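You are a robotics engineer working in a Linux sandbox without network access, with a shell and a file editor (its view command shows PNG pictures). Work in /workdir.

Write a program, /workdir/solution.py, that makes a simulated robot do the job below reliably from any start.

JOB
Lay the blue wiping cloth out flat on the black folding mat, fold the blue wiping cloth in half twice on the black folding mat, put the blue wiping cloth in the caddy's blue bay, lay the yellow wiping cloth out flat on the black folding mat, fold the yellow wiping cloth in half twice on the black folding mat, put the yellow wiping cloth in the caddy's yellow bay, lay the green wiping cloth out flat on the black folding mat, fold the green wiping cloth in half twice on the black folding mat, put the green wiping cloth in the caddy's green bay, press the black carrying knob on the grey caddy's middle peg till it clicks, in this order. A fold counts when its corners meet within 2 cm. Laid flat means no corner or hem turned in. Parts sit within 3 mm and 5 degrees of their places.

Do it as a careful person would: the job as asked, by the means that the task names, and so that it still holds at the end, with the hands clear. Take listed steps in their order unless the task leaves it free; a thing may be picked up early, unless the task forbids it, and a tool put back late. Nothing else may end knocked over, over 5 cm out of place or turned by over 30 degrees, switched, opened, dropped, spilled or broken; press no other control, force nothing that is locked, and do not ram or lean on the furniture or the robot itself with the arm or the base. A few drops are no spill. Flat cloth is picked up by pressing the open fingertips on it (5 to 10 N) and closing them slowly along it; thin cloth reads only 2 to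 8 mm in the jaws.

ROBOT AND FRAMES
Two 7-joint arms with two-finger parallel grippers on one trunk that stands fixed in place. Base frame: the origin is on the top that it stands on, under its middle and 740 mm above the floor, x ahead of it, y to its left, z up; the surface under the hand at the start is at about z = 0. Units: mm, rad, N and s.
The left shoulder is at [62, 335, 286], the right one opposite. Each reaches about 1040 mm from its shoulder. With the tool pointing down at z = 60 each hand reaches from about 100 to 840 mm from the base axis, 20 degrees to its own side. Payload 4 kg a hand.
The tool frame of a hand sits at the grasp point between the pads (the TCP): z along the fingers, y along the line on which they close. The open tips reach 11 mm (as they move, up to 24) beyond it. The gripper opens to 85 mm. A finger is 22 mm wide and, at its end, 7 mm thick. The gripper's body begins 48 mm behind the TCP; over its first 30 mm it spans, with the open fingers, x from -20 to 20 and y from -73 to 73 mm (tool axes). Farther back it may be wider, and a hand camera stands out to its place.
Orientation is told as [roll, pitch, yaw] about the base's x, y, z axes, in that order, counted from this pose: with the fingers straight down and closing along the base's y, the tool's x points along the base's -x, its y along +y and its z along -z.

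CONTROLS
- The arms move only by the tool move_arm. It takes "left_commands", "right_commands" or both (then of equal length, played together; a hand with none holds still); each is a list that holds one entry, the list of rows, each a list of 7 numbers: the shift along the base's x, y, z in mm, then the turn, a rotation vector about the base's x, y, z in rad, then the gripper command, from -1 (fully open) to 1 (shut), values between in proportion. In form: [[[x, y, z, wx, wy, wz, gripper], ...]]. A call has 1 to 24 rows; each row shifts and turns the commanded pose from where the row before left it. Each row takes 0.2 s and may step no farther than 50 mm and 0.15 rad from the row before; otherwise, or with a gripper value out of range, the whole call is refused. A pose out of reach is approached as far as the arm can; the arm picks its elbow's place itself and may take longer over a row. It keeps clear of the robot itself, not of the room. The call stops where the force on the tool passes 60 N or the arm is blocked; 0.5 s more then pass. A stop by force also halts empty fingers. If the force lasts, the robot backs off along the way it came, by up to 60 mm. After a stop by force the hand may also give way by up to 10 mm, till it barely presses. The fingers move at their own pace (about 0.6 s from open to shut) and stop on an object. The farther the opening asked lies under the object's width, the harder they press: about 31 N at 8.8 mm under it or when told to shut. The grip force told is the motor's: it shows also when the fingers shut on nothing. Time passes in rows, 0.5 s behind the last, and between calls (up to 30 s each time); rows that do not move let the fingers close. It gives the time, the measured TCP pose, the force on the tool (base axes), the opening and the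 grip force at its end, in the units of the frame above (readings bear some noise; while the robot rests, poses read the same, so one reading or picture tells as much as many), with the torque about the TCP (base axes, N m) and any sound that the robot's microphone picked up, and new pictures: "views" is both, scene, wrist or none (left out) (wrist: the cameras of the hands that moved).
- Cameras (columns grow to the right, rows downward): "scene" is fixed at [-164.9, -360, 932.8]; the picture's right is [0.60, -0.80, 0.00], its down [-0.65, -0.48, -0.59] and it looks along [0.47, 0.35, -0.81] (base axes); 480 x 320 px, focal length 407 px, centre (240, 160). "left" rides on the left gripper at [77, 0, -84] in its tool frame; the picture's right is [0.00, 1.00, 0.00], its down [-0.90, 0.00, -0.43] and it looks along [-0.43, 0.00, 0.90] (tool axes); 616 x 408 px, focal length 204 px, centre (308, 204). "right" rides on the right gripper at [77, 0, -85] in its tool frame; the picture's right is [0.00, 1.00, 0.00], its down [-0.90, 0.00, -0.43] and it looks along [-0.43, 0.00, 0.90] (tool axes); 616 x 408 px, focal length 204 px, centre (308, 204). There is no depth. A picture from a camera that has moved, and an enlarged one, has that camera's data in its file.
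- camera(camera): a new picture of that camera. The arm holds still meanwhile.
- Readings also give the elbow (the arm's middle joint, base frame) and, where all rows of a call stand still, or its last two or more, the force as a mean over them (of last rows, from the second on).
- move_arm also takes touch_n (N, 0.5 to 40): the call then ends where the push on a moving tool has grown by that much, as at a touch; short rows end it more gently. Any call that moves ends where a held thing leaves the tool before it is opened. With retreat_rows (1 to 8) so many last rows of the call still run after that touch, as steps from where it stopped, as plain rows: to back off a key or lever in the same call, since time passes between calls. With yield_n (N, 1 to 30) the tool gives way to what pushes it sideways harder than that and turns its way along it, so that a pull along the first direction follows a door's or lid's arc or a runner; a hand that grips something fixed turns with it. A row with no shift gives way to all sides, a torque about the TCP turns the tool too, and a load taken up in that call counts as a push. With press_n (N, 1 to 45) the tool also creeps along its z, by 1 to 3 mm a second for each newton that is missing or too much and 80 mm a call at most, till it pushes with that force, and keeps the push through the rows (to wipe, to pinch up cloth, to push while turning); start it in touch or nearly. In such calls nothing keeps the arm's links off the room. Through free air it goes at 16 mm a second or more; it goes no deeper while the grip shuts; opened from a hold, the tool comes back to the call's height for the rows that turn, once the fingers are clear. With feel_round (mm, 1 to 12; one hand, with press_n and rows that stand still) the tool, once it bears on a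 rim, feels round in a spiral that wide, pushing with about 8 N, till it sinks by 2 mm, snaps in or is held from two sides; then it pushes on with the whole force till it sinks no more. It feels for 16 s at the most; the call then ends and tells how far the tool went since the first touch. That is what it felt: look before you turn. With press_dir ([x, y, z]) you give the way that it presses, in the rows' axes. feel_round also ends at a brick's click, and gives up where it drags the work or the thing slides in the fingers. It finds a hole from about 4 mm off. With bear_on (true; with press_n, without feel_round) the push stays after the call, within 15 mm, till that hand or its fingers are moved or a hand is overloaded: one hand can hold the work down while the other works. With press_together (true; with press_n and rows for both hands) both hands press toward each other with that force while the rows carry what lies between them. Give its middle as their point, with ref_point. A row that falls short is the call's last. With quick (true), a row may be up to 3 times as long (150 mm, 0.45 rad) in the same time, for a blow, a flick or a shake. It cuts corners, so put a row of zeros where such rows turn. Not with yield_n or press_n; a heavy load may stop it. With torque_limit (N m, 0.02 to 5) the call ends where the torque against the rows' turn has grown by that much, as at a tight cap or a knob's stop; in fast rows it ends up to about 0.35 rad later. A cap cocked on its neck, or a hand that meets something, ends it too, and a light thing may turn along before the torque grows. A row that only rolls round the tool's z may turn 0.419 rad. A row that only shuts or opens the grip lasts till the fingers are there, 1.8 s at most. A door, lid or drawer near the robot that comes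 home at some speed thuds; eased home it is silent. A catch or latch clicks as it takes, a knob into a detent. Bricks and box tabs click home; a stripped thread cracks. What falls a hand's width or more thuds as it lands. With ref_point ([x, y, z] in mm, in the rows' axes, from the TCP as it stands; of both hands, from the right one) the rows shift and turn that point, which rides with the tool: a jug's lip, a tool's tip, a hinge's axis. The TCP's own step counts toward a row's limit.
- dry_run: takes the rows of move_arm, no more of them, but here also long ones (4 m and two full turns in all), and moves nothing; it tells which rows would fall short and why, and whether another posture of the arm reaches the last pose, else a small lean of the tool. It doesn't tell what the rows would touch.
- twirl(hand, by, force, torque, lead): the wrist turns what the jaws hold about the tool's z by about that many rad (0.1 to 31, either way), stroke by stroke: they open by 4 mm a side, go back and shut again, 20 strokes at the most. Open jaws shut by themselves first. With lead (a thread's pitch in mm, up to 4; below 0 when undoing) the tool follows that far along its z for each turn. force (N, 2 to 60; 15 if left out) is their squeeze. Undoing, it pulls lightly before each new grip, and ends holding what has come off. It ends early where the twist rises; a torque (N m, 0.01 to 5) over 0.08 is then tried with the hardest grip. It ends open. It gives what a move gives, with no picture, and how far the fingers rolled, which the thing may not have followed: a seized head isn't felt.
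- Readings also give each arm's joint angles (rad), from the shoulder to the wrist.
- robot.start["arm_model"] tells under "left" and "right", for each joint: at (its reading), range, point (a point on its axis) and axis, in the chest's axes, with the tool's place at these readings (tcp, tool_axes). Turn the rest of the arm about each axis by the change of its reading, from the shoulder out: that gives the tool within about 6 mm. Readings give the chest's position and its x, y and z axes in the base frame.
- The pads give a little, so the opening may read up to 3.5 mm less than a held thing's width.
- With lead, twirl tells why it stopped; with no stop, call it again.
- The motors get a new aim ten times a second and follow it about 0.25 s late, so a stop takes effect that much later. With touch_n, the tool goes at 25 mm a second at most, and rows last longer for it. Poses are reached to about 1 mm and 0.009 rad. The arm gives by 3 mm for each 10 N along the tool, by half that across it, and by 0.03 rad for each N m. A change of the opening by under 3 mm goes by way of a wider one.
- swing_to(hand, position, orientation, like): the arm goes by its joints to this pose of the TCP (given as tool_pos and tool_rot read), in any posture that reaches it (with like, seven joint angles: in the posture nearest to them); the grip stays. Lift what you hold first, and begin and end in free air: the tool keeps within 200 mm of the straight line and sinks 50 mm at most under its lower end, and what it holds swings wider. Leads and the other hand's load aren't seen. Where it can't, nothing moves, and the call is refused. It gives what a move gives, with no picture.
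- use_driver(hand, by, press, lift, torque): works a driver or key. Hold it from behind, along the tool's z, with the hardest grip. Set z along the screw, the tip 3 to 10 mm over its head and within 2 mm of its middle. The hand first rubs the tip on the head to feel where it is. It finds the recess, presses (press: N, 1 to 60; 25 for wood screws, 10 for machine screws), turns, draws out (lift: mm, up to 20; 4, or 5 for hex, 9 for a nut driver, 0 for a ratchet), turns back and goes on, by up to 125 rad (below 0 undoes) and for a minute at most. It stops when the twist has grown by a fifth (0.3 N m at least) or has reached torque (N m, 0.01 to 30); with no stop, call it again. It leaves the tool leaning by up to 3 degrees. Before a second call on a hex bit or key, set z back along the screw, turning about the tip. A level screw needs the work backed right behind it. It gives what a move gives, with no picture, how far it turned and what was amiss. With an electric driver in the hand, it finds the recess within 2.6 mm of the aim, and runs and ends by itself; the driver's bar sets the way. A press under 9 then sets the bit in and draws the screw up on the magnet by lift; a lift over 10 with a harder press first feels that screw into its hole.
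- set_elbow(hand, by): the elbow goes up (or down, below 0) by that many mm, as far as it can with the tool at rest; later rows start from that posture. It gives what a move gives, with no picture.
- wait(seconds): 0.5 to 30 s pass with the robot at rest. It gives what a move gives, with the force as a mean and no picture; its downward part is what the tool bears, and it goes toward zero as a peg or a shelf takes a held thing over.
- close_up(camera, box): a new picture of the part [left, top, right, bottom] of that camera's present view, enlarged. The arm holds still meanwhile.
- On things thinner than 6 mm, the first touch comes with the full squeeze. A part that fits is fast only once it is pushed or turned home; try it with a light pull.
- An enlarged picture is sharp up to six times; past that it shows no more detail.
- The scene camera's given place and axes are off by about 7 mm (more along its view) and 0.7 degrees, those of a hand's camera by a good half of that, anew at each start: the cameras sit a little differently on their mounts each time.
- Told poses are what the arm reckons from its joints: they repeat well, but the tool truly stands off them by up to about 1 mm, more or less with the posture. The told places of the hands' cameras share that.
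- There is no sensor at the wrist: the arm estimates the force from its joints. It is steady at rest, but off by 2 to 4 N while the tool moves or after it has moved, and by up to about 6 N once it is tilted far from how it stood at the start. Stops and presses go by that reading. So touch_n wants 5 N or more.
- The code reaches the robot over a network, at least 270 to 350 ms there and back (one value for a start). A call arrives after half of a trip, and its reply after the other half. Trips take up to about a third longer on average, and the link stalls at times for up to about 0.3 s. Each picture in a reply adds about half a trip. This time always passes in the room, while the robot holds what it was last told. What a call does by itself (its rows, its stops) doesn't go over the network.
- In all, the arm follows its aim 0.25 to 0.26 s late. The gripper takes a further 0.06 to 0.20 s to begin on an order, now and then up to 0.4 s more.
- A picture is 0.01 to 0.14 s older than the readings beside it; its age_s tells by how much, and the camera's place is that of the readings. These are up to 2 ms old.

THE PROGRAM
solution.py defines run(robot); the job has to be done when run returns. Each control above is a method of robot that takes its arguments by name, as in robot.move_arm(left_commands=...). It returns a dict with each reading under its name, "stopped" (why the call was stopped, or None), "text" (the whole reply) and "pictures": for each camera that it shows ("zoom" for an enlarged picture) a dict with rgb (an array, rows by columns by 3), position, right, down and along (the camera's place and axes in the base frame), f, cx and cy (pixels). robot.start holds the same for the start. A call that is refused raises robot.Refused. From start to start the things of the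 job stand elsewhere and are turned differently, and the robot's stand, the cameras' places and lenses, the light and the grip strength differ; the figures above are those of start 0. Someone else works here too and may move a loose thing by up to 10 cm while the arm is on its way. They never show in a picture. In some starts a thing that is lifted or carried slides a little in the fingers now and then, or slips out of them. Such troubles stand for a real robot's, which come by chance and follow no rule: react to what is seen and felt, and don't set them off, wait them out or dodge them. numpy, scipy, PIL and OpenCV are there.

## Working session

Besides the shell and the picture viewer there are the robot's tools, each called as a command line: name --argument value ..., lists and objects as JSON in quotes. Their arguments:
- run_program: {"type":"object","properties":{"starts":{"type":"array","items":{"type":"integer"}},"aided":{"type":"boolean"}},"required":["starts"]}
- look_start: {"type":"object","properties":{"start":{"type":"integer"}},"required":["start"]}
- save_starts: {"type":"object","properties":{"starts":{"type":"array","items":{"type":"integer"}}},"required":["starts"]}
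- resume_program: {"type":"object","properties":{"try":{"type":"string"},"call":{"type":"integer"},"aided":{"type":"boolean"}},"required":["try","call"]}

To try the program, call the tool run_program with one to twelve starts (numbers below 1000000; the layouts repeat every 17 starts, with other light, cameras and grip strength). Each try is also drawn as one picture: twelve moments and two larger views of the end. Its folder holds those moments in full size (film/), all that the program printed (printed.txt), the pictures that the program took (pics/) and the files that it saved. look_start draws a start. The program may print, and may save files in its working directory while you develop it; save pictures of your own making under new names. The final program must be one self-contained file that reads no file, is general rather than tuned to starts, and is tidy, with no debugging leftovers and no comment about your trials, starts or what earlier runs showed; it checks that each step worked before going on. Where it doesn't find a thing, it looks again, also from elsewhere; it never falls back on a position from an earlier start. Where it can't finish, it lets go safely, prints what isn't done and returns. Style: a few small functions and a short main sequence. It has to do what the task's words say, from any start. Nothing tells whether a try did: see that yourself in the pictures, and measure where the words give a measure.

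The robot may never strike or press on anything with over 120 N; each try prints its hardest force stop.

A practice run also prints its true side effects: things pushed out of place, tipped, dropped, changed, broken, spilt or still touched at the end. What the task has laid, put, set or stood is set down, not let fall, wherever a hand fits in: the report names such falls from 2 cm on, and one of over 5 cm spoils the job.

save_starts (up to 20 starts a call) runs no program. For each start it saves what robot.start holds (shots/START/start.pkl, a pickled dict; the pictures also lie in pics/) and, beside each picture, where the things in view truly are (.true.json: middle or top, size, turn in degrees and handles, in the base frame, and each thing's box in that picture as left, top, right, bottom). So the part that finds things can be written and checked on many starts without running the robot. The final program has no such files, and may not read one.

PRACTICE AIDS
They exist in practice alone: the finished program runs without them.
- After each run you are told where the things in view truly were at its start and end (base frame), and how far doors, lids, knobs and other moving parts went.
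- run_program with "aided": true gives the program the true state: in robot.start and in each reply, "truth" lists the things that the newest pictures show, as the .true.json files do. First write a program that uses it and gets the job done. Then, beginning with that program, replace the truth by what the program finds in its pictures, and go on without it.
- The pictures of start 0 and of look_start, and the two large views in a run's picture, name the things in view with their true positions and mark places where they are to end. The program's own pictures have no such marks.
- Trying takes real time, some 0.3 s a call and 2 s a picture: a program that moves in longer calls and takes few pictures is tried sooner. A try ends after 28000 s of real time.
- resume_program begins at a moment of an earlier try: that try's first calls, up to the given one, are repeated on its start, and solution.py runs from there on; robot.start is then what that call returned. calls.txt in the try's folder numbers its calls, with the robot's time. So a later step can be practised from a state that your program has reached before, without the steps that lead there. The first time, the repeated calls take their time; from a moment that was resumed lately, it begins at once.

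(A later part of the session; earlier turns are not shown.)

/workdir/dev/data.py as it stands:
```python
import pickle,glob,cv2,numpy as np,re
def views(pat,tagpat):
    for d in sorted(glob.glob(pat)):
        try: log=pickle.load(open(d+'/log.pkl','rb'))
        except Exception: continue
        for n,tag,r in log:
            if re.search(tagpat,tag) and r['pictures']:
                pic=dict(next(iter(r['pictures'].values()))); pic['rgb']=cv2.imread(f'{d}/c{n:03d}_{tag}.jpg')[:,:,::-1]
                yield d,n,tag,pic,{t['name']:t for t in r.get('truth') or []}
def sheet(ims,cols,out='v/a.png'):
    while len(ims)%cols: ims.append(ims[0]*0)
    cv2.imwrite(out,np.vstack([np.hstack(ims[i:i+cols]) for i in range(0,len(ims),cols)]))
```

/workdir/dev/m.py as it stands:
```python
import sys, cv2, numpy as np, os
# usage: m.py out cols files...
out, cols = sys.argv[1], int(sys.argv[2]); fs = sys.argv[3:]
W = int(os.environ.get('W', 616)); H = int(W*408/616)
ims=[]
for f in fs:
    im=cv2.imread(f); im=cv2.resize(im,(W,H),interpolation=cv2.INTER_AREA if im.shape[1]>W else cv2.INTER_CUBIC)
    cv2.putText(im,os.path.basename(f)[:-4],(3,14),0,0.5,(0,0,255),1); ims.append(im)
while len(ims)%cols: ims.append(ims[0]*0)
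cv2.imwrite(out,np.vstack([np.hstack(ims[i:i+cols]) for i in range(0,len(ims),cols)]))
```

```bash
cd /workdir && cat src/c_look.py src/d_cloth.py
```

```text
# ---------------------------------------------------------------- looking about

def look(hands, hand, centre, radius, level=0.0, height=306.0, turned=1, aside=0.0):
    """A picture from nearly straight above a place."""
    yaw = SIGN[hand] * QUARTER * turned
    hands.travel(hand, centre + heading(yaw) * (77 - 0.3 * radius) + aside * X, height, yaw)
    return hands.picture(hand, np.r_[centre, level], radius)


def search(what, places, find):
    """Looks at one place after the other till the thing is found."""
    for place in places:
        found = find(np.array(place, float))
        if found is not None:
            return found
    raise Failed(f"{what} was not found")


def around(centre, reach):
    return [centre + reach * way for way in (0, X, -X, -Y, 0.3 * Y)]


def park(hands, hand):
    """Takes an empty hand up and to its own side of the work."""
    place, shoulder = np.array([420.0, 200.0 if hand == "left" else -400.0]), SHOULDER[hand][:2]
    if hands.aim[hand][2] < 100:
        hands.move({hand: [hands.to(hand, z=110)]})
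    if SIGN[hand] * (place - hands.place(hand))[1] > 1:
        yaw = hands.aim[hand][3] + bearing(place - shoulder) - bearing(hands.place(hand) - shoulder)
        hands.travel(hand, place, 200, yaw)


def calibrate(hands, hand, centre, radius, level, height, find):
    """Sees one thing from three poses, which tells how the camera sits on the hand."""
    terms, places = [], []
    for turned, aside in ((3, 0), (1, 0.35 * height), (1, -0.35 * height)):
        picture = look(hands, hand, centre, radius, level, height, turned, aside)
        found, eye = find(picture), picture["position"]
        if found is None:
            return None
        slope = (found - eye[:2]) / (eye[2] - level)
        terms.append(np.c_[np.eye(2), np.c_[np.eye(2), slope] @ attitude(hands.measured(hand)).as_matrix()])
        places.append(found)
    solution = np.linalg.lstsq(np.vstack(terms), np.concatenate(places), rcond=None)[0]
    dbg('CALIB', hand, np.round(solution, 1).tolist().__str__())  #D
    if length(solution[2:]) > 30:
        return None
    hands.camera_error[hand] += solution[2:]
    return solution[:2]


class Bench:
    """Where the mat and the caddy stand."""

    def __init__(self, hands):
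        self.hands = hands
        hands.swing("left", np.array([420.0, 220.0]), 280, QUARTER)
        hands.swing("right", np.array([400.0, -200.0]), 306, -QUARTER)
        tag('mat')  #D
        rough = search("the mat", around(np.array([340.0, -100.0]), 90), self.see_mat)
        middle = search("the mat's middle", around(rough.centre, 20), lambda place: calibrate(
            hands, "right", place, 220, 2, 306, lambda picture: getattr(find_mat(picture, place), "centre", None)))
        self.mat = search("the mat", around(middle, 20), self.see_mat)
        self.work = self.mat.centre + np.clip([360, -85] - self.mat.centre, -12, [25, 10])
        dbg('MAT', self.mat.centre, self.mat.size)  #D
        park(hands, "right")
        tag('caddy')  #D
        self.caddy = search("the caddy", around(np.array([360.0, 220.0]), 80), self.see_caddy)
        search("the peg", around(self.caddy, 10), lambda place: calibrate(
            hands, "left", place, 40, WALL, 130, lambda picture: find_peg(picture, place, 40)))

    def see_mat(self, place):
        return find_mat(look(self.hands, "right", place, 240), place)

    def see_caddy(self, place):
        """The caddy's middle, which lies between the two bays that are farthest apart."""
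        plan = Plan(look(self.hands, "left", place, 240), place)
        labels = [find_label(plan, colour) for colour in HUES]
        if None in labels:
            return None
        pairs = itertools.combinations([label.centre for label in labels], 2)
        middle = np.mean(max(pairs, key=lambda pair: length(pair[0] - pair[1])), axis=0)
        self.bays = {colour: label.axes @ (label.centre - middle) for colour, label in zip(HUES, labels)}
        return middle

    def see_bay(self, colour):
        """A bay's label, and the knob if it is in view."""
        def find(place):
            picture = look(self.hands, "left", place, 220)
            label = find_label(Plan(picture, place), colour)
            return label and (label, find_knob(picture, place, 220))

        park(self.hands, "right")
        label, knob = search(f"the {colour} bay", around(self.caddy - 20 * Y, 70), find)
        self.caddy = label.centre - self.bays[colour] @ label.axes
        return label, knob

    def see_cloth(self, colour, place=None, radius=200):
        """The cloth, wherever it lies outside the caddy."""
        def find(place, radius=240, again=True):
            plan = Plan(look(self.hands, "right", place, radius), place, radius + 20)
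            outside = abs(plan.points - self.caddy).max(2) > 160
            rings = plan.outlines(plan.coloured(colour) & outside, 1500)
            cloth = Cloth(plan, rings[0]) if rings else None
            return find(cloth.centre, again=False) if cloth and again and not cloth.whole else cloth

        park(self.hands, "left")
        elsewhere = around(self.mat.centre - 280 * Y, 100) + around(self.mat.centre, 100)
        return find(self.work if place is None else place, radius) or search(f"the {colour} cloth", elsewhere, find)


# ---------------------------------------------------------------- handling cloth

def hover(hands, spots, gap):
    """Brings each hand over its spot (place, yaw); the left turns first and then comes in from its side."""
    for hand in HANDS:
        if hand not in spots:
            park(hands, hand)
    for hand in sorted(spots, reverse=True):
        place, yaw = spots[hand]
        if hand == "left" and len(spots) == 2:
            hands.travel(hand, np.array([place[0], max(place[1], spots["right"][0][1] + 260)]), 150, yaw, gap)
            hands.move({hand: [hands.to(hand, place, 90)]}, step=70)
        else:
            hands.travel(hand, place, 90, yaw, gap)


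def pinch(hands, which, sweep=np.zeros(2), force=7, z=4):
    """Presses the open fingertips on the cloth under them and closes them along it."""
    hands.move({hand: [hands.to(hand, z=z + 20), hands.to(hand, z=z)] for hand in which}, step=35, least=2)
    paths = {}
    for hand in which:
        shift, gap = sweep + 2 * heading(hands.aim[hand][3]), hands.aim[hand][6]
        paths[hand] = [hands.to(hand, hands.place(hand) + part * shift, gap=gap * (1 - part)) for part in (0, 0.5, 1)]
    hands.move(paths, least=4, press_n=force)
    if not hands.holding(which):
        raise Failed("the fingers did not get the cloth")


def carry(hands, paths, step):
    if not hands.move(paths, step=step) or not hands.holding(paths):
        raise Failed("a hand lost its hold or was stopped on the way")


def drape(hands, ends, way, drop, drag=0.0, lean=0.0, end_z=10.0):
    """Lowers what hangs by drop from the fingertips while drawing it along, to end at these places."""
    course = [(drop + 43 + drag, drop + 18, 0), (drop - 7 + drag, drop - 6, 0.2),
              (0.4 * drop + 8 + 0.7 * drag, 0.7 * drop - 4, 0.55), (0.1 * drop + 8 + 0.2 * drag, 0.35 * drop, 0.9),
              (0, end_z, 1)]
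    paths = {hand: [hands.to(hand, end - way * back, z, lean=hands.aim[hand][4:6] - way * lean * part)
                    for back, z, part in course] for hand, end in ends.items()}
    carry(hands, {hand: path[:1] for hand, path in paths.items()}, 22)
    carry(hands, {hand: path[1:] for hand, path in paths.items()}, 20)


def let_go(hands, which, gap=40):
    """Opens the fingers and draws them back along themselves, then up."""
    paths = {}
    for hand in which:
        opened = hands.to(hand, z=hands.aim[hand][2] + 2, gap=gap)
        back = behind(opened, 40)
        paths[hand] = [opened] + [hands.to(hand, back[:2], z, gap=gap) for z in (back[2], max(110, back[2]))]
    hands.move(paths, least=3)


def set_down(hands):
    """After a step went wrong: lowers whatever is still held and lets go of it."""
    busy = [hand for hand in HANDS if hands.aim[hand][6] < 1]
    for hand in busy:
        if hands.holding([hand]) and hands.aim[hand][2] > 25:
            hands.move({hand: [hands.to(hand, z=min(70, hands.aim[hand][2]))]}, step=30)
            hands.move({hand: [hands.to(hand, z=20)]}, step=5, touch_n=8)
    if busy:
        let_go(hands, busy)


# ---------------------------------------------------------------- laying out flat

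def clearance(poses):
    """The room between two upright hands, each given as (x, y, yaw)."""
    discs = np.array([[0, 0, 55], [0, 52, 18], [0, -52, 18], [-82, 0, 22]])
    a, b = (pose[:2] + discs[:, :2] @ [heading(pose[2]), across(heading(pose[2]))] for pose in poses)
    return (length(a[:, None] - b) - discs[:, 2:] - discs[:, 2]).min()


def plan_lift(bench, cloth, corners):
    """For a corner in each hand: its cost, the way to draw the cloth, and the hands' courses till side by side."""
    spots = {hand: corner.point + V['inset'] * corner.inward for hand, corner in corners.items()}
    chord, middle = spots["left"] - spots["right"], (spots["left"] + spots["right"]) / 2
    turn = np.arctan2(chord[0], chord[1])
    if abs(turn) > 1.85 or any(length(spots[hand] - SHOULDER[hand][:2]) > 700 for hand in HANDS):
        return None
    way = X * np.sign(cross(chord, cloth.centre - middle))
    parts = np.linspace(0, 1, 5)
    middles = np.linspace(middle, bench.work - 60 * way, 5)
    halves = heading(bearing(chord) + parts * turn).T * length(chord) / 2
    options = {hand: [] for hand in HANDS}
    for hand, skew, flip in itertools.product(HANDS, (0, 0.4, -0.4, 0.8, -0.8), (1, -1)):
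        inward, places = bearing(corners[hand].inward), middles + SIGN[hand] * halves
        untwist = (bearing(-way - SIGN[hand] * Y) - inward - turn + np.pi) % (2 * np.pi) - np.pi
        yaws = wrist_yaw(hand, spots[hand], inward + skew + flip * QUARTER) + parts * (turn + np.clip(untwist, -1, 1))
        visited = np.r_[places, [[150, places[-1, 1]], [600, places[-1, 1]]]] - SHOULDER[hand][:2]
        wrist = SIGN[hand] * (np.r_[yaws, yaws[-1], yaws[-1]] - bearing(visited.T))
        lean = within_reach(hand, np.r_[spots[hand], 0, 0, 0, 0, 0])[4:6]
        tilt = abs(cross(heading(yaws[0]), lean))
        if abs(wrist - np.pi).max() < np.pi - 0.35 and tilt < 0.12 and length(lean) < 0.4:
            options[hand].append((abs(skew) + 6 * tilt + 0.1 * abs(wrist[0] - 2.2), np.c_[places, yaws]))
    pairs = sorted(itertools.product(*options.values()), key=lambda pair: pair[0][0] + pair[1][0])
    for (cost_left, left), (cost_right, right) in pairs:
        if min(map(clearance, zip(left, right))) > 18:
            return cost_left + cost_right + 0.3 * abs(turn), way, {"left": left, "right": right}
    return None


def choose_lift(bench, cloth, chance):
    """The lift by the two points that are most likely the ends of one hem."""
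    def promise(pair):
        distance = length(pair[0].point - pair[1].point)
        fits = 0.05 if distance > SIDE + 12 else 0.4 + 0.6 * np.clip((distance - 190) / 40, 0, 1)
        return (pair[0].trust + 0.05) * (pair[1].trust + 0.05) * fits * chance.uniform(0.8, 1.2)

    free = [corner for corner in cloth.corners if abs(corner.point + 30 * corner.inward - bench.caddy).max() > 210]
    for pair in sorted(itertools.combinations(free, 2), key=promise, reverse=True):
        lifts = [plan_lift(bench, cloth, dict(zip(HANDS, order))) for order in (pair, pair[::-1])]
        if any(lifts):
            dbg('PAIR', *[f"{_f(c.point)} {c.trust:.2f}" for c in pair])  #D
            return min(filter(None, lifts), key=lambda lift: lift[0])[1:]
    return None


def lift_and_lay(hands, bench, way, courses):
    """Lifts the cloth by two corners, pulls it taut and draws it out over the mat."""
    hover(hands, {hand: (course[0, :2], course[0, 2]) for hand, course in courses.items()}, V['gap'])
    pinch(hands, HANDS)
    carry(hands, {hand: [hands.to(hand, pose[:2], z, pose[2]) for pose, z in zip(course, (130, 200, 250, 275, 285))]
                  for hand, course in courses.items()}, 35)
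    hands.move({hand: [hands.to(hand, bench.work - 60 * way + SIGN[hand] * 145 * Y)] for hand in HANDS},
               step=4, touch_n=5)
    half = length(hands.place("left") - hands.place("right")) / 2 - 2
    dbg('HALF', half, way); tr('up')  #D
    drop = SIDE - 0.7 * V['inset'] - 10
    end = bench.work + way * (drop - SIDE / 2)
    drag = 50 if way[0] < 0 else np.clip(end[0] - drop - 43 - 150, -15, 50)
    drape(hands, {hand: end + SIGN[hand] * half * Y for hand in HANDS}, way, drop, drag, end_z=8)
    if V['rel']:
        hands.move({hand: [hands.to(hand, z=4), hands.to(hand, hands.place(hand) + 2 * way, z=4, gap=V['gap'])]
                    for hand in HANDS}, least=4, press_n=4)
    let_go(hands, HANDS, V['gap'])


def draw_onto_mat(hands, bench, cloth, chance):
    """Draws the cloth across the mat by one corner."""
    shoulder = SHOULDER["right"][:2]
    toward = unit(bench.work - cloth.centre)
    spots = [(corner.point + 30 * corner.inward, corner.trust) for corner in cloth.corners]
    spots += [(point + 30 * unit(cloth.centre - point), 0.0) for point in cloth.ring[::40]]
    spot = max(spots, key=lambda spot: spot[1] + unit(spot[0] - cloth.centre) @ toward + chance.uniform(0, 0.3)
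               - max(0, 190 - length(spot[0] - shoulder)) / 20 - 3 * (abs(spot[0] - bench.caddy).max() < 210))[0]
    yaw = bearing(spot - shoulder) - np.pi if length(spot - shoulder) < NEAREST else -QUARTER
    hover(hands, {"right": (spot, yaw)}, 44)
    pinch(hands, ["right"], z=3)
    way = unit(toward * min(1, length(bench.work - cloth.centre) / 100) + 0.7 * unit(spot - cloth.centre))
    end = bench.work + way / abs(way).max() * 95
    carry(hands, {"right": [hands.to("right", z=60), hands.to("right", end - 170 * way, 190),
                            hands.to("right", end - 40 * way, 70), hands.to("right", end, 12)]}, 30)
    let_go(hands, ["right"])


def smooth(hands, corners, goals):
    """Strokes two opposite corners outward to their places with the shut fingertips."""
    order = np.argsort(-corners[:, 1])
    inward = 30 * unit(corners[1] - corners[0]) * np.array([[1], [-1]])
    starts, ends = dict(zip(HANDS, (corners + inward)[order])), dict(zip(HANDS, (goals + 0.9 * inward)[order]))
    hover(hands, {hand: (starts[hand], SIGN[hand] * QUARTER) for hand in HANDS}, 0)
    hands.move({hand: [hands.to(hand, z=25), hands.to(hand, z=5)] for hand in HANDS}, step=35, least=2)
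    hands.move({hand: [hands.to(hand), hands.to(hand, ends[hand])] for hand in HANDS}, step=8, least=3, press_n=5)
    hands.move({hand: [hands.to(hand, z=110)] for hand in HANDS})


def lay_flat(hands, bench, colour, chance):
    """Works on the cloth till it lies flat and square on the mat, and returns its corners."""
    goals = bench.work + SIDE / 2 * np.array([[1, 1], [-1, 1], [-1, -1], [1, -1]]) @ bench.mat.axes
    strokes = 0
    for _ in range(V['rounds']):
        tag(colour + '_see', colour)  #D
        cloth = bench.see_cloth(colour)
        corners = cloth.square()
        tr('see'); vary_lay(); tag('')  #D
        try:
            if corners is not None:
                corners = min((np.roll(corners, k, 0) for k in range(4)), key=lambda c: length(c - goals).sum())
                sides, misses = length(corners - np.roll(corners, 1, 0)), length(corners - goals)
                diagonals = length(corners[:2] - corners[2:])
                dbg('SQUARE', sides, diagonals, misses, cloth.spread, cloth.creases[:, 2].max())  #D
                if (sides.min() > SIDE - 8 and diagonals.min() > 1.414 * SIDE - 9 and cloth.spread > 0.955
                        and bench.mat.holds(cloth.ring, -4).all() and abs(cloth.box.angle) < 0.15):
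                    return corners
            if corners is not None and strokes < 4:
                strokes += 1
                first = np.argmax(misses[:2] + misses[2:] - diagonals)
                dbg('ACT smooth')  #D
                smooth(hands, corners[first::2], goals[first::2])
                continue
            strokes = 0
            lift = bench.mat.holds(cloth.centre, 10) and choose_lift(bench, cloth, chance)
            dbg('ACT', 'lift' if lift else 'draw', V['inset'], V['gap'], V['rel'])  #D
            if lift:
                lift_and_lay(hands, bench, *lift)
            else:
                draw_onto_mat(hands, bench, cloth, chance)
        except (Failed, hands.robot.Refused) as trouble:
            dbg('FAILED', trouble)  #D
            set_down(hands)
    raise Failed(f"the {colour} cloth would not lie flat")
```

```bash
cd /workdir && cat src/e_fold.py; cat dev/e22.py dev/res.py dev/build.sh dev/x.sh dev/show.sh dev/vars.py dev/proxy.py
```

```text
# ---------------------------------------------------------------- folding and stowing

def see_folded(bench, colour, size):
    """The folded cloth's rectangle, if it has the size that an even fold gives."""
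    tag(colour + '_fold')  #D
    box = bench.see_cloth(colour, radius=160).box
    dbg('FOLDED', box.size, box.filled, box.angle, box.centre); tr('folded'); tag('')  #D
    if abs(box.size - size).max() > 25 or box.filled < 0.8:
        raise Failed(f"the fold of the {colour} cloth is uneven")
    return box


def fold_once(hands, bench, corners):
    """Lifts the cloth by both ends of its middle line, so that its halves hang together, and lays it down."""
    near, far = corners[1:3].mean(0), corners[[0, 3]].mean(0)
    along = unit(far - near)
    hover(hands, {"left": (near + 22 * along, bearing(along)), "right": (far - 22 * along, bearing(-along))}, 44)
    pinch(hands, HANDS)
    carry(hands, {hand: [hands.to(hand, z=126)] for hand in HANDS}, 15)
    tr('up1')  #D
    drape(hands, {hand: hands.place(hand) + 45 * across(along) for hand in HANDS}, across(along), 102, 10)
    let_go(hands, HANDS)


def fold_again(hands, bench, strip):
    """Lifts the strip across its middle in the same way."""
    along, side = strip.axes
    dbg('ACT fold2', V['two'], V['gap2'], V['force2'], V['off2'])  #D
    if V['two']:
        which = HANDS
        for hand in ("right", "left"):
            hands.travel(hand, strip.centre + SIGN[hand] * 140 * side, 150, strip.angle + SIGN[hand] * 3 * QUARTER)
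        hands.move({hand: [hands.to(hand, strip.centre + SIGN[hand] * 42 * side, 70, lean=-SIGN[hand] * 0.25 * side,
                                    gap=V['gap2'])] for hand in HANDS})
    else:
        which = ["right"]
        hover(hands, {"right": (strip.centre + V['off2'] * side, strip.angle - QUARTER)}, V['gap2'])
    wide = V['gap2'] > 70
    pinch(hands, which, force=V['force2'], z=(-4 if wide else 6) + 2 * V['two'])
    drop = 82 if wide else 102
    carry(hands, {hand: [hands.to(hand, z=drop + 24)] for hand in which}, 15)
    tr('up2'); dbg('OPEN', [hands.opening(h) for h in which])  #D
    drape(hands, {hand: hands.place(hand) + 35 * along for hand in which}, along, drop, 20, 0.9, 15)
    let_go(hands, which, 18)
    hands.move({hand: [hands.to(hand, hands.place(hand) + SIGN[hand] * 90 * side, 150, lean=0)] for hand in which})


def stow(hands, bench, pack, label):
    """Takes the folded cloth by its last fold and lays it in the bay."""
    along, way = pack.axes[0], -label.axes[1]
    hover(hands, {"left": (pack.centre + (pack.size[0] / 2 - 7) * along, pack.angle + QUARTER)}, 44)
    pinch(hands, ["left"], sweep=-22 * along, z=8)
    place = hands.place("left")
    lean, end_z = V['bay']
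    dbg('ACT stow', lean, end_z, hands.opening('left'))  #D
    carry(hands, {"left": [hands.to("left", z=60, lean=-0.4 * along),
                           hands.to("left", place - 20 * along, 175, lean=-lean * along)]}, 18)
    tr('up3')  #D
    yaw = bearing(way) + QUARTER
    carry(hands, {"left": [hands.to("left", label.centre - 55 * way, 175, yaw, -lean * way)]}, 28)
    carry(hands, {"left": [hands.to("left", label.centre + ahead * way, z) for ahead, z in
                           ((-50, 120), (-25, 92), (5, 66), (25, 45), (44 - 0.25 * end_z, end_z))]}, 15)
    let_go(hands, ["left"], 18)
    hands.move({"left": [hands.to("left", hands.place("left") + 60 * way, 200, QUARTER, 0)]})


def check_stowed(hands, colour, label):
    tag(colour + '_bay')  #D
    plan = Plan(look(hands, "left", label.centre, 120, height=220), label.centre, 130, z=10)
    rings = plan.outlines(plan.coloured(colour), 5000)
    tr('bay'); tag('')  #D
    if rings: dbg('STOWED', Box(rings[0]).size, Box(rings[0]).centre - label.centre)  #D


def put_away(hands, bench, colour, chance):
    for _ in range(V['tries']):
        try:
            corners = lay_flat(hands, bench, colour, chance)
            vary_fold()  #D
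            fold_once(hands, bench, corners)
            fold_again(hands, bench, see_folded(bench, colour, (SIDE, SIDE / 2)))
            pack = see_folded(bench, colour, (SIDE / 2, SIDE / 2))
            label, knob = bench.see_bay(colour)
            stow(hands, bench, pack, label)
            return check_stowed(hands, colour, label)
        except (Failed, hands.robot.Refused) as trouble:
            dbg('FAILED', trouble)  #D
            set_down(hands)
    raise Failed(f"the {colour} cloth is not folded and in its bay")


def run(robot):
    hands = Hands(robot)
    bench = Bench(hands)
    chance = np.random.default_rng(0)
    for colour in V['colours']:
        put_away(hands, bench, colour, chance)
def nip2(g,end,force=7,z=4):
    g.move({h:[g.to(h,z=z+20),g.to(h,z=z)] for h in HANDS},least=2)
    P={}
    for h in HANDS:
        p=g.place(h); e=1.5*heading(g.aim[h][3]); gap=g.aim[h][6]
        P[h]=[g.to(h)]*2+[g.to(h,p+e*(k%2),gap=x) for k,x in enumerate(list(np.linspace(gap,end,7)[1:])+[end],1)]
    g.move(P,press_n=force); held(g,'pinched')
def held(g,t): dbg('HELD',t,[g.opening(h) for h in HANDS],[g.reading[h+'_finger_force'] for h in HANDS])
def run(robot):
    g,b=resume(robot)
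    for k,(kind,end) in enumerate((('A',1.5),('B',2),('C',1),('A',0),('B',0),('C',0))):
        way=X*(1 if k%2 else -1); C=own(); C=C[np.argsort(-C@way)]; S={}
        for h in HANDS:
            i=np.argmax(C[:2,1]*SIGN[h]); j=2+np.argmax(C[2:,1]*SIGN[h]); a,c=unit(C[1-i]-C[i]),unit(C[j]-C[i])
            p,u={'A':(C[i]+unit(a+c)*32,unit(a+c)),'B':(C[i]+c*41+a*22,c),'C':(C[i]+c*18+a*22,c)}[kind]
            S[h]=(p,min((bearing(u)+s*QUARTER for s in (1,-1)),key=lambda y:abs(wrist_turn(h,p,y)-2.6)))
        hover(g,S,44); nip2(g,end)
        half=length(g.place('left')-g.place('right'))/2
        g.move({h:[g.to(h,z=60),g.to(h,b.work+20*way+SIGN[h]*half*Y,180),g.to(h,b.work-80*way+SIGN[h]*half*Y,250)] for h in HANDS},step=35); held(g,'up'); tr('up')
        drop={'A':215,'B':184,'C':204}[kind]; e=b.work+way*(drop-SIDE/2+(15 if kind=='B' else 0))
        drape(g,{h:e+SIGN[h]*half*Y for h in HANDS},way,drop,20,end_z=30 if kind=='B' else 6)
        if kind=='B': g.move({h:[g.to(h,g.place(h)-18*way,6)] for h in HANDS},step=10)
        held(g,'down'); let_go(g,HANDS,44)
        tag('blue_see'+kind); b.see_cloth('blue'); tr(kind); tag('')

def resume(robot):
    """hands and bench from the truth, for resumed experiments"""
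    g=Hands(robot)
    for h in HANDS:
        r=g.reading; g.aim[h][3]=bearing(g.place(h)-SHOULDER[h][:2])+SIGN[h]*(np.pi-r[h+'_joint angles'][6]); g.aim[h][6]=0 if r[h+'_finger_force']>3 else r[h+'_opening']; g.aim[h]=g.measured(h)
    robot.camera(camera='scene')
    b=Bench.__new__(Bench); b.hands=g; m=np.array(true('black fold')['top'][:2])
    b.mat=Box(m+np.array([[166,150],[-166,150],[-166,-150],[166,-150.]])); b.work=m+np.clip([360,-85]-m,-12,[25,10]); b.caddy=np.array([m[0],248.])
    b.bays=dict(blue=np.array([-82.5,-82.5]),yellow=np.array([-82.5,82.5]),green=np.array([82.5,-82.5]))
    for h,e in V.get('cal',{}).items(): g.camera_error[h]=np.array(e,float)
    vary_lay(); vary_fold()
    return g,b
def closeup(g,p,t,h='right',rad=50):
    g.travel(h,np.array(p[:2],float)+heading(g.aim[h][3])*25,75,g.aim[h][3],85); tag(t); g.picture(h,np.r_[p[:2],5],rad); tag('')
def own(): return np.array(true(_ST['name'])['own_corners'])[:,:2]
#!/bin/bash
cd /workdir; cat src/[a-z]_*.py dev/vars.py $1 dev/proxy.py > solution.py; python3 -m py_compile solution.py && date
#!/bin/bash
cd /workdir; cat dev/res.py dev/$1.py > /tmp/e.py; dev/build.sh /tmp/e.py
#!/bin/bash
# newest run: grep of log + montage of tagged pictures
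cd /workdir; date; D=$(ls -d runs/* | tail -1); echo $D; grep -E "${1:-TRUTH|FAIL|EXC|Error|leant|blocked|reach|REFUS}" $D/log.txt | cut -c1-${CW:-170}; W=${W:-460} python3 dev/m.py v/a.png ${COLS:-4} $(ls $D/c*.jpg | grep -v '_.jpg')

V = dict(colours=['blue'], rounds=10, tries=1)
def _pick(*a): return a[_RNG.integers(len(a))]
def vary_lay():
    V['inset'], V['gap'] = _pick((29, 34), (32, 44), (43, 34), (43, 44)); V['rel'] = _pick(0, 1)
def vary_fold():
    V['two'] = _pick(0, 0, 1); V['gap2'] = _pick(44, 44, 84); V['force2'] = _pick(6, 10); V['off2'] = _pick(0, -15)
    V['bay'] = _pick((0.9, 40), (0.7, 29))


# ---- dev logging
import pickle as _pk, time as _tm, re as _re, traceback as _tb
_LOG = open('log.txt', 'w'); _REC = []; _ST = dict(n=0, tag='', name='blue', truth={}, t=0)
def _f(v):
    if isinstance(v, (np.ndarray, list, tuple)) and len(v) and not isinstance(v[0], (str, dict)):
        try: return str(np.round(np.asarray(v, float), 2 if np.abs(v).max() < 8 else 0).tolist()).replace('.0,', ',').replace('.0]', ']').replace(' ', '')
        except Exception: return str(v)
    return f'{v:.2f}' if isinstance(v, (float, np.floating)) else str(v)
def dbg(*a): print('  ', *map(_f, a), file=_LOG, flush=True)
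def tag(t, name=None):
    _ST['tag'] = t
    if name: _ST['name'] = name
def true(name):
    return next((t for n, t in _ST['truth'].items() if n.startswith(name)), None)
def tr(label):
    t = true(_ST['name'])
    if t and 'own_corners' in t:
        c = np.array(t['own_corners']); sp = max(np.linalg.norm(a - b) for a in c[:, :2] for b in c[:, :2])
        dbg('TRUTH', _ST['name'], label, c, 'open', t['lies_open'], 'top', int(t['top_z']), 'spread', int(sp), 'c', t['centre'], 't', int(_ST['t']))
    elif t: dbg('TRUTH', label, {k: v for k, v in t.items() if k not in ('box', 'size', 'name')})
class _Proxy:
    def __init__(s, robot):
        s.r = robot; s.start = robot.start; s.Refused = robot.Refused; s.t0 = _tm.time()
        _ST['truth'].update({t['name']: t for t in robot.start.get('truth') or []})
    def __getattr__(s, name):
        def call(**kw):
            _ST['n'] += 1; n = _ST['n']
            try: r = getattr(s.r, name)(**kw)
            except s.r.Refused as e:
                print(f'#{n} {name} REFUSED', str(e)[:300], file=_LOG, flush=True); raise
            _ST['truth'].update({t['name']: t for t in r.get('truth') or []}); _ST['t'] = r.get('t', _ST['t'])
            r2 = dict(r); r2['pictures'] = {}
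            for c, pic in (r.get('pictures') or {}).items():
                cv2.imwrite(f"c{n:03d}_{_ST['tag']}.jpg", pic['rgb'][:, :, ::-1], [1, 95]); r2['pictures'][c] = {k: v for k, v in pic.items() if k != 'rgb'}
            _REC.append((n, _ST['tag'], r2))
            hs = [h for h in ('left', 'right') if h + '_commands' in kw or kw.get('hand') == h]
            line = f"#{n} [{_tm.time() - s.t0:.0f}] t={_ST['t']} {name[:5]} {_ST['tag']} " + ' '.join(
                f"{h[0]}={_f(r[h + '_tool_pos'])} y{r[h + '_tool_rot'][2]:.1f} F{_f([int(x) for x in r[h + '_contact_force']])} o={r[h + '_opening']} e{_f(r[h + '_elbow'][:2])}" for h in hs)
            print(line, file=_LOG)
            for l in r['text'].split('\n'):
                if l.strip() and not _re.match(r'(left|right)_|t:|chest|taken|.*joints allow|.*has an f|stops so far', l): print('   TEXT', l[:260], file=_LOG)
            _LOG.flush()
            return r
        return call
_run = run
def run(robot):
    global _RNG
    _RNG = np.random.default_rng(int(abs(sum(robot.start['left_tool_pos']) * 10 + sum(robot.start['right_tool_pos']) * 1000)))
    try: _run(_Proxy(robot))
    except Exception:
        dbg('EXC', _tb.format_exc()); print(_tb.format_exc()[-400:])
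    finally: _pk.dump(_REC, open('log.pkl', 'wb'))
```

```bash
cd /workdir && sed -i "s/enumerate((('A',1.5),('B',2),('C',1),('A',0),('B',0),('C',0)))/enumerate((('B',0),('C',0),('C',0),('B',0)))/" dev/e22.py && dev/x.sh e22
```

```text
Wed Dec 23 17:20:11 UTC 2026
```

resume_program --try "018_start5" --call 79 --aided true

```text
start 5: the program ran to its end; ended at 262 s after 51 calls; force stops 0; side effects: none; picture: runs/029_start5/film.png
truly, at the start (base frame, mm): blue wiping cloth middle [339.0, -49.0, 17.0], its own corners [[345.0, 41.0, 3.0], [382.0, -77.0, 3.0], [373.0, -162.0, 11.0], [297.0, -19.0, 4.0]], 42% lying open; black folding mat top [360.0, -95.0, 2.0], turned -90.0 degrees; caddy's blue bay top [278.0, 166.0, 4.0], turned -90.0 degrees; yellow wiping cloth middle [246.0, -372.0, 23.0], its own corners [[181.0, -368.0, 5.0], [192.0, -438.0, 6.0], [364.0, -379.0, 1.0], [238.0, -269.0, 1.0]], 33% lying open; caddy's yellow bay top [278.0, 331.0, 4.0], turned -90.0 degrees; green wiping cloth middle [506.0, -396.0, 17.0], its own corners [[432.0, -331.0, 23.0], [527.0, -343.0, 1.0], [599.0, -369.0, 1.0], [562.0, -504.0, 7.0]], 36% lying open; caddy's green bay top [443.0, 166.0, 4.0], turned -90.0 degrees; black carrying knob middle [405.0, 313.0, 29.0], turned -152.0 degrees; grey caddy middle [360.0, 248.0, 27.0], turned -90.0 degrees; glove box middle [670.0, 140.0, 30.0], turned -93.0 degrees; swab box middle [670.0, -70.0, 23.0], turned -91.0 degrees; hand paste tin middle [670.0, -260.0, 30.0], turned -90.0 degrees
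truly, at the end (base frame, mm): blue wiping cloth middle [372.0, -84.0, 7.0], its own corners [[437.0, 35.0, 3.0], [428.0, -202.0, 3.0], [264.0, -208.0, 3.0], [269.0, 26.0, 5.0]], 76% lying open; black folding mat top [360.0, -95.0, 2.0], turned -90.0 degrees; caddy's blue bay top [278.0, 166.0, 4.0], turned -90.0 degrees; yellow wiping cloth middle [246.0, -372.0, 23.0], its own corners [[181.0, -368.0, 5.0], [192.0, -438.0, 6.0], [364.0, -379.0, 1.0], [238.0, -269.0, 1.0]], 33% lying open; caddy's yellow bay top [278.0, 331.0, 4.0], turned -90.0 degrees; green wiping cloth middle [506.0, -396.0, 17.0], its own corners [[432.0, -331.0, 23.0], [527.0, -343.0, 1.0], [599.0, -369.0, 1.0], [562.0, -504.0, 7.0]], 36% lying open; caddy's green bay top [443.0, 166.0, 4.0], turned -90.0 degrees; black carrying knob middle [405.0, 313.0, 29.0], turned -152.0 degrees; grey caddy middle [360.0, 248.0, 27.0], turned -90.0 degrees; glove box middle [670.0, 140.0, 30.0], turned -93.0 degrees; swab box middle [670.0, -70.0, 23.0], turned -91.0 degrees
```

```bash
cd /workdir && dev/show.sh "TRUTH|FAIL|EXC|HELD|TEXT"
```

```text
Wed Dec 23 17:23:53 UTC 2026
runs/029_start5
   HELD pinched [2,2] [8,32]
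   HELD up [2,2] [8,32]
   TRUTH blue up [[452,39,66],[435,-200,65],[427,-210,219],[440,36,218]] open 0.13 top 262 spread 250 c [445,-84,175] t 166
   HELD down [2,2] [8,33]
   TRUTH blue B [[454,43,3],[442,-202,3],[268,-205,3],[266,26,3]] open 0.73 top 37 spread 310 c [349,-81,6] t 181
   HELD pinched [2.4,2] [7,28]
   HELD up [2.4,2] [7,28]
   TRUTH blue up [[278,39,247],[280,-203,248],[262,-206,34],[277,29,38]] open 0.13 top 262 spread 245 c [274,-84,152] t 195
   HELD down [2.4,2] [7,28]
   TRUTH blue C [[447,37,4],[467,-205,3],[230,-209,3],[231,30,3]] open 0.96 top 20 spread 333 c [349,-85,4] t 207
   HELD pinched [6.4,2.4] [4.9,5.1]
   HELD up [2,2.4] [36,5]
   TRUTH blue up [[446,47,41],[453,-198,35],[441,-203,250],[439,23,256]] open 0.12 top 266 spread 250 c [446,-79,152] t 220
   HELD down [2,2.4] [37,4]
   TRUTH blue C [[491,45,3],[496,-201,3],[267,-204,3],[263,24,13]] open 0.96 top 21 spread 334 c [375,-81,4] t 234
   HELD pinched [1.6,2] [37,35]
   HELD up [1.6,2] [37,35]
   TRUTH blue up [[276,41,218],[278,-204,216],[268,-205,66],[265,28,69]] open 0.14 top 261 spread 246 c [273,-83,174] t 247
   HELD down [1.6,2] [38,35]
   TRUTH blue B [[437,35,3],[428,-202,3],[264,-208,3],[269,26,5]] open 0.76 top 31 spread 298 c [372,-84,7] t 261
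```

View /workdir/v/a.png

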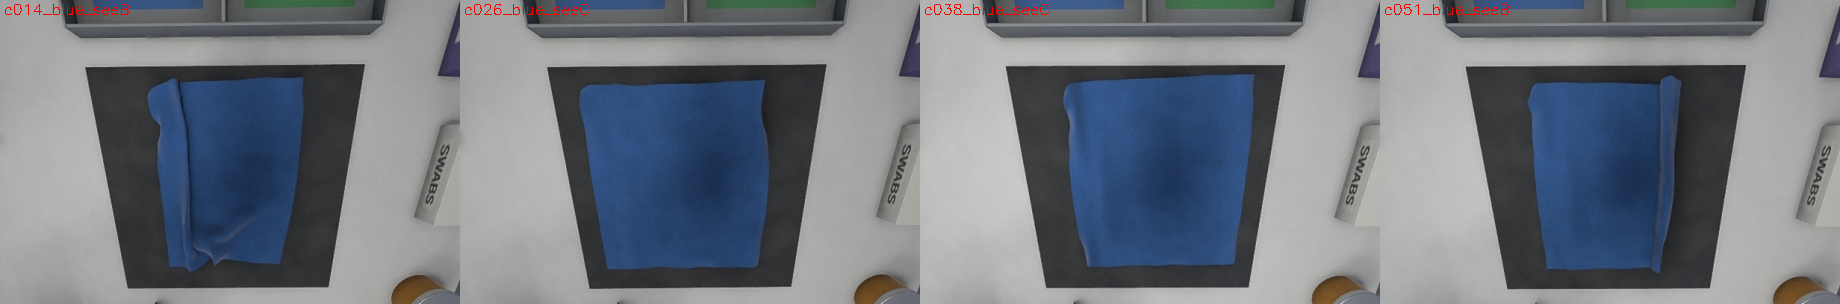

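View /workdir/runs/029_start5/film.png

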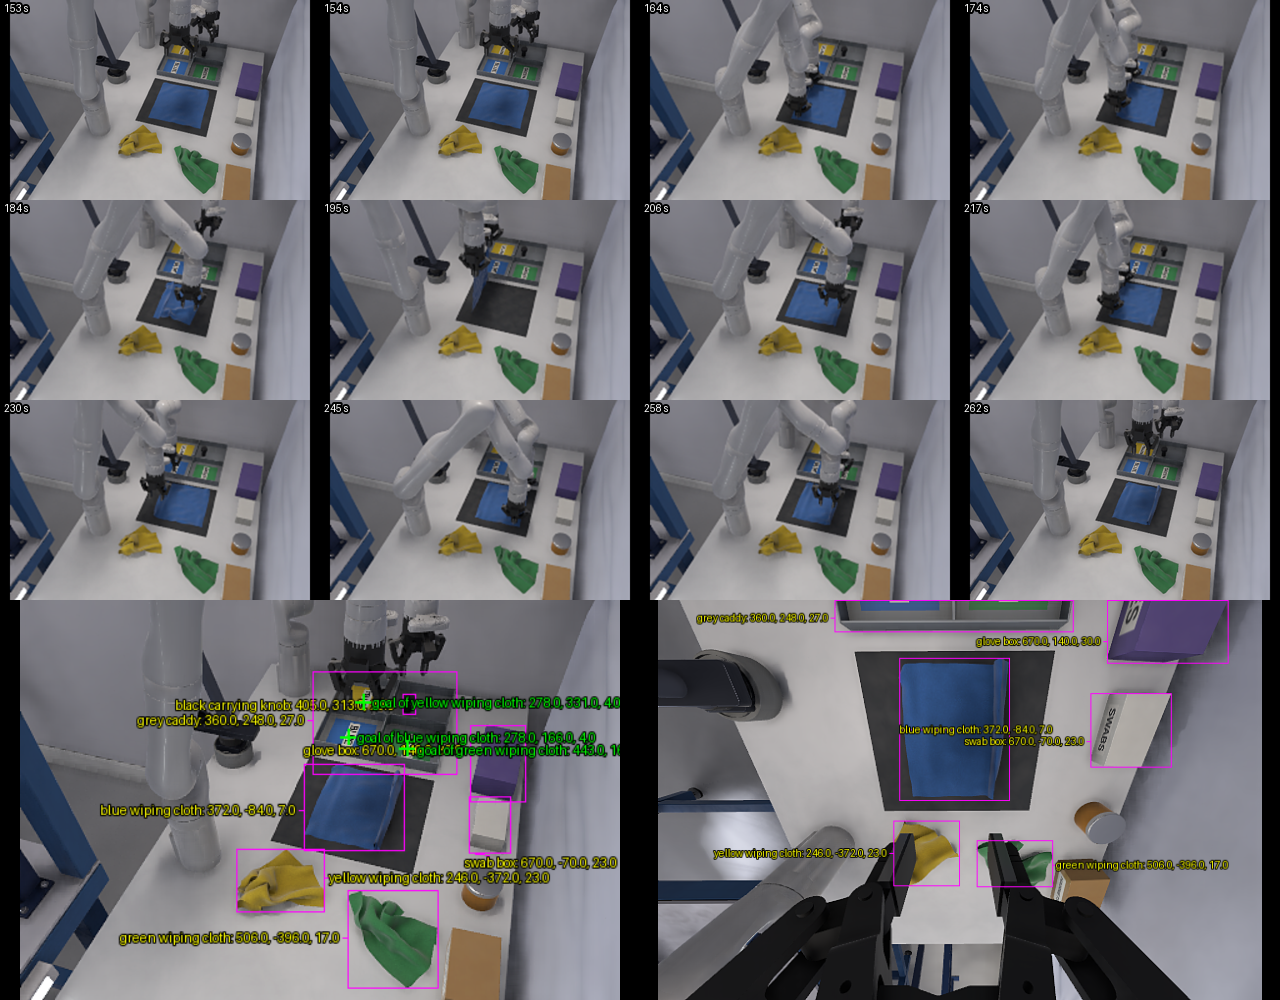

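```bash
cd /workdir; cat dev/t3.py; python3 dev/t3.py 'runs/024*' see 8 240
```

```text
"""draw cloth analysis for logged views: t3.py 'runs/024*' tagregex [cols] [size]"""
import sys; sys.path.insert(0,'dev')
from data import *
def dbg(*a): pass
exec(open('src/a_hands.py').read()+open('src/b_see.py').read())
def foot(pic):
    ray=np.array(pic['along'])+np.array(pic['right'])*(308-pic['cx'])/pic['f']+np.array(pic['down'])*(204-pic['cy'])/pic['f']
    return (np.array(pic['position'])-ray*pic['position'][2]/ray[2])[:2]
def draw(d,n,tag,pic,T,size=300,half=190):
    col=next((c for c in HUES if c in tag),'blue'); t=T.get(col+' wiping cloth')
    c=np.array(t['centre'][:2]) if t else foot(pic)
    p=Plan(pic,c,half); im=np.ascontiguousarray((255*np.clip(p.rgb/max(120,np.percentile(p.rgb,99)),0,1)**.8).astype(np.uint8)[:,:,::-1])
    R=p.outlines(p.coloured(col)&(p.points[...,1]<85),2000); P=lambda q:tuple(np.int32(q[:2]-p.origin).tolist()); txt=[]; s=''
    if R:
        cl=Cloth(p,R[0]); s=f'{cl.spread:.2f}'+('SQ' if cl.square() is not None else '')
        for k in cl.corners:
            cv2.circle(im,P(k.point),int(2+10*k.trust),(0,255,0) if k.sharp else (0,160,255),1)
    if t:
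        for q in t['own_corners']: cv2.circle(im,P(np.array(q)),2,(0,0,255),-1)
    im=cv2.resize(np.ascontiguousarray(im[::-1]),(size,size),interpolation=cv2.INTER_AREA)
    cv2.putText(im,f"{d.split('start')[1]}#{n} {tag[:7]} {s} {t['lies_open'] if t else ''}",(2,12),0,.42,(255,0,255),1)
    return im
if __name__=='__main__':
    sheet([draw(*v,size=int(sys.argv[4])) for v in views(sys.argv[1],sys.argv[2])][:60],int(sys.argv[3]))
```

View /workdir/v/a.png

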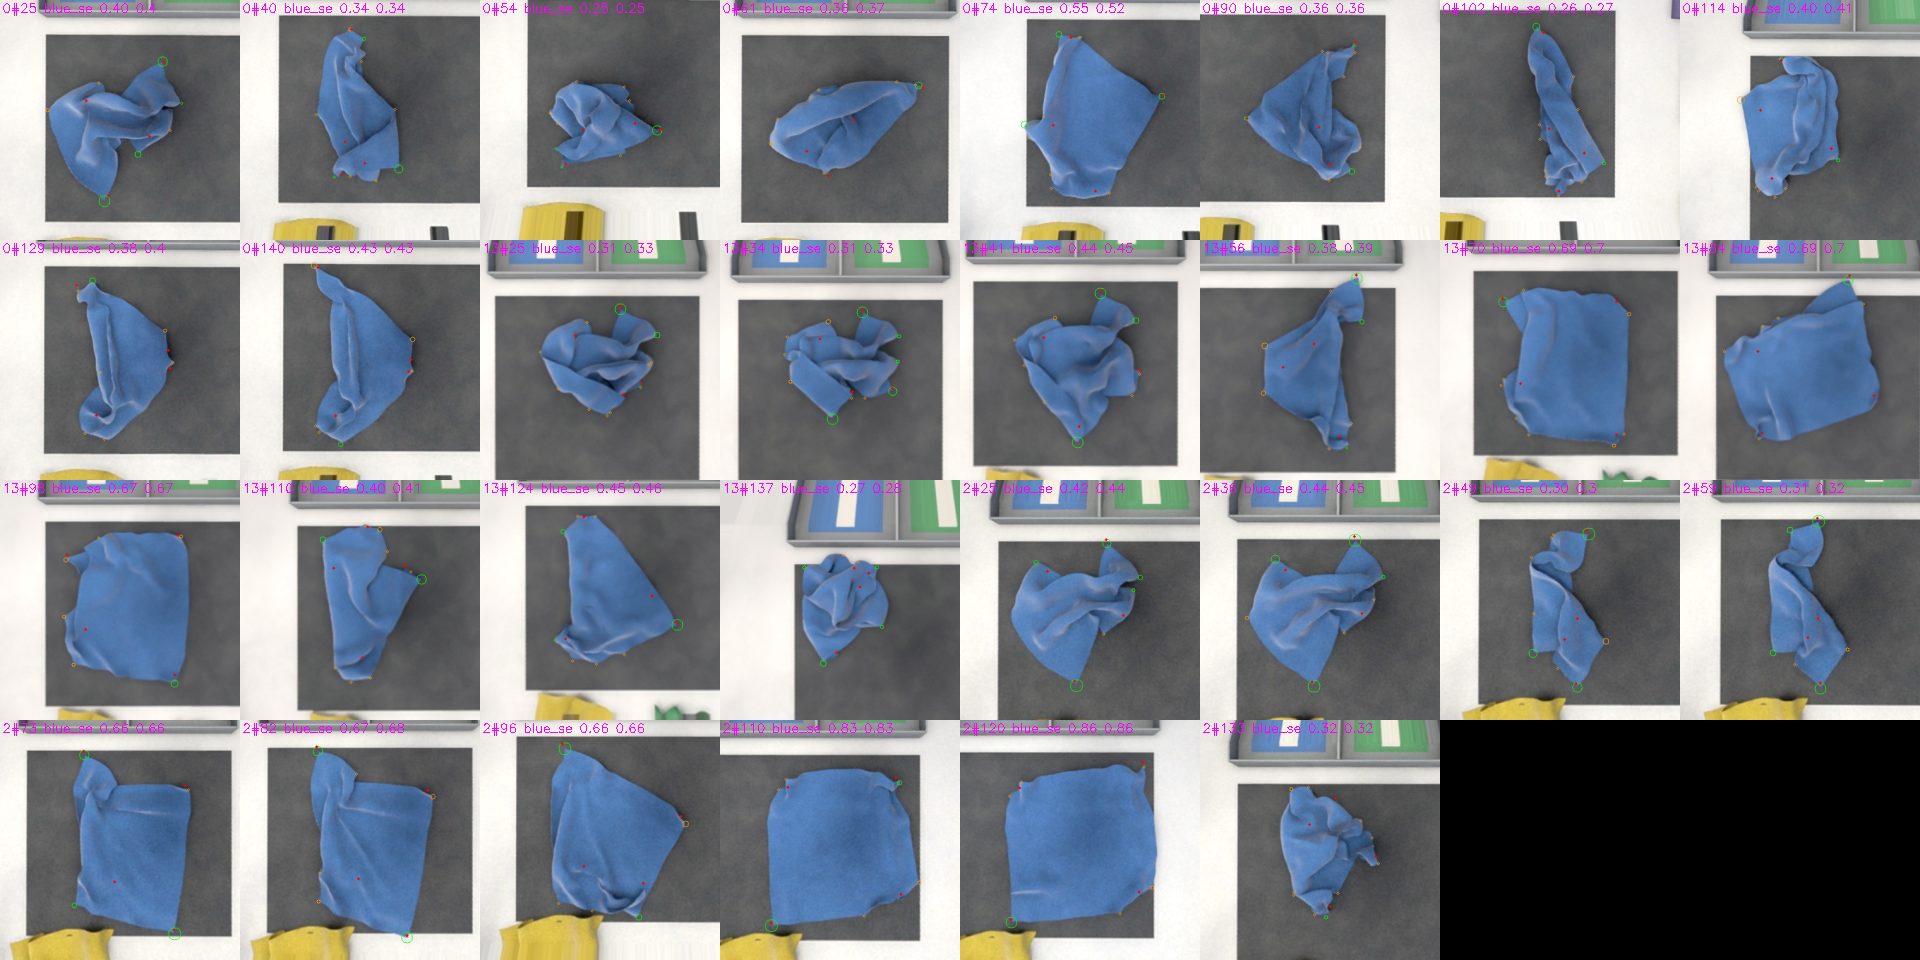

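```bash
cd /workdir && grep -n -i "shake\|quick\|whip" dev/e*.py | cut -c1-220; python3 -c "import mujoco" ; pip list 2>/dev/null | head -40; nproc; free -g; which gcc g++ cc clang; cat dev/data.py; cat dev/e21.py
```

```text
dev/e11.py:28:        pinch(g,{'left':(m,e,ang(e)+1.57)},gap=60,keep=-0.07,z0=4) if not g.go({'right':park(g,'right',mat)},quick=True,step=90) is None else 0
dev/e12.py:14:        g.go({'right':park(g,'right',mat)},quick=True,step=90)
dev/e13.py:29:        g.go({'right':park(g,'right',mat)},quick=True,step=90)
dev/e14.py:20:        g.go({'right':park(g,'right',mat)},quick=True,step=90)
dev/e3.py:12:    g.go({'left':g.to('left',xy=(mat[0]+40,200),z=200),'right':g.to('right',xy=(mat[0]+90,mat[1]),z=270,yaw=0,lean=(0,0),gap=85)},quick=True,step=70)
dev/e8.py:34:            g.go({'right':park(g,'right',mat)},quick=True,step=90)
dev/e8.py:45:            g.go({'right':park(g,'right',mat)},quick=True,step=90)
2
               total        used        free      shared  buff/cache   available
Mem:               3           0           3           0           0           3
Swap:              0           0           0
import pickle,glob,cv2,numpy as np,re
def views(pat,tagpat):
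    for d in sorted(glob.glob(pat)):
        try: log=pickle.load(open(d+'/log.pkl','rb'))
        except Exception: continue
        for n,tag,r in log:
            if re.search(tagpat,tag) and r['pictures']:
                pic=dict(next(iter(r['pictures'].values()))); pic['rgb']=cv2.imread(f'{d}/c{n:03d}_{tag}.jpg')[:,:,::-1]
                yield d,n,tag,pic,{t['name']:t for t in r.get('truth') or []}
def sheet(ims,cols,out='v/a.png'):
    while len(ims)%cols: ims.append(ims[0]*0)
    cv2.imwrite(out,np.vstack([np.hstack(ims[i:i+cols]) for i in range(0,len(ims),cols)]))
def stroke(g,h,a,c,force=5):
    g.move({h:[g.to(h,a,40),g.to(h,a,20),g.to(h,a,5)]},least=2)
    g.move({h:[g.to(h),g.to(h,c)]},step=10,least=2,press_n=force)
    g.move({h:[g.to(h,z=60)]})
def run(robot):
    g,b=resume(robot)
    for i in (1,0,3):
        C=own(); m=np.array(true('blue w')['centre'][:2]); u=unit(C[i]-m)
        h,o=('left','right') if u[1]>0 else ('right','left')
        yaw=min((bearing(u)+s*QUARTER for s in (1,-1)),key=lambda y:abs(wrist_turn(h,C[i],y)-2.4))
        hover(g,{h:(m+u*60,yaw),o:(m-u*110,yaw+np.pi)},0)
        g.move({o:[g.to(o,z=25),g.to(o,z=5)]},least=2); g.move({o:[g.to(o)]},least=3,press_n=15,bear_on=True)
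        for k in range(2):
            stroke(g,h,m+u*60,m+u*200,(4,9)[k]); tr('stroked')
            g.move({h:[g.to(h,m+u*150+heading(yaw)*30,75)]}); tag(f'c{i}_{k}'); g.picture(h,np.r_[m+u*150,5],60); tag('')
        g.move({x:[g.to(x,z=110)] for x in HANDS}); park(g,'left')
    tag('blue_see'); b.see_cloth('blue')which: no gcc in (/usr/local/sbin:/usr/local/bin:/usr/sbin:/usr/bin:/sbin:/bin)
which: no g++ in (/usr/local/sbin:/usr/local/bin:/usr/sbin:/usr/bin:/sbin:/bin)
which: no cc in (/usr/local/sbin:/usr/local/bin:/usr/sbin:/usr/bin:/sbin:/bin)
which: no clang in (/usr/local/sbin:/usr/local/bin:/usr/sbin:/usr/bin:/sbin:/bin)
```

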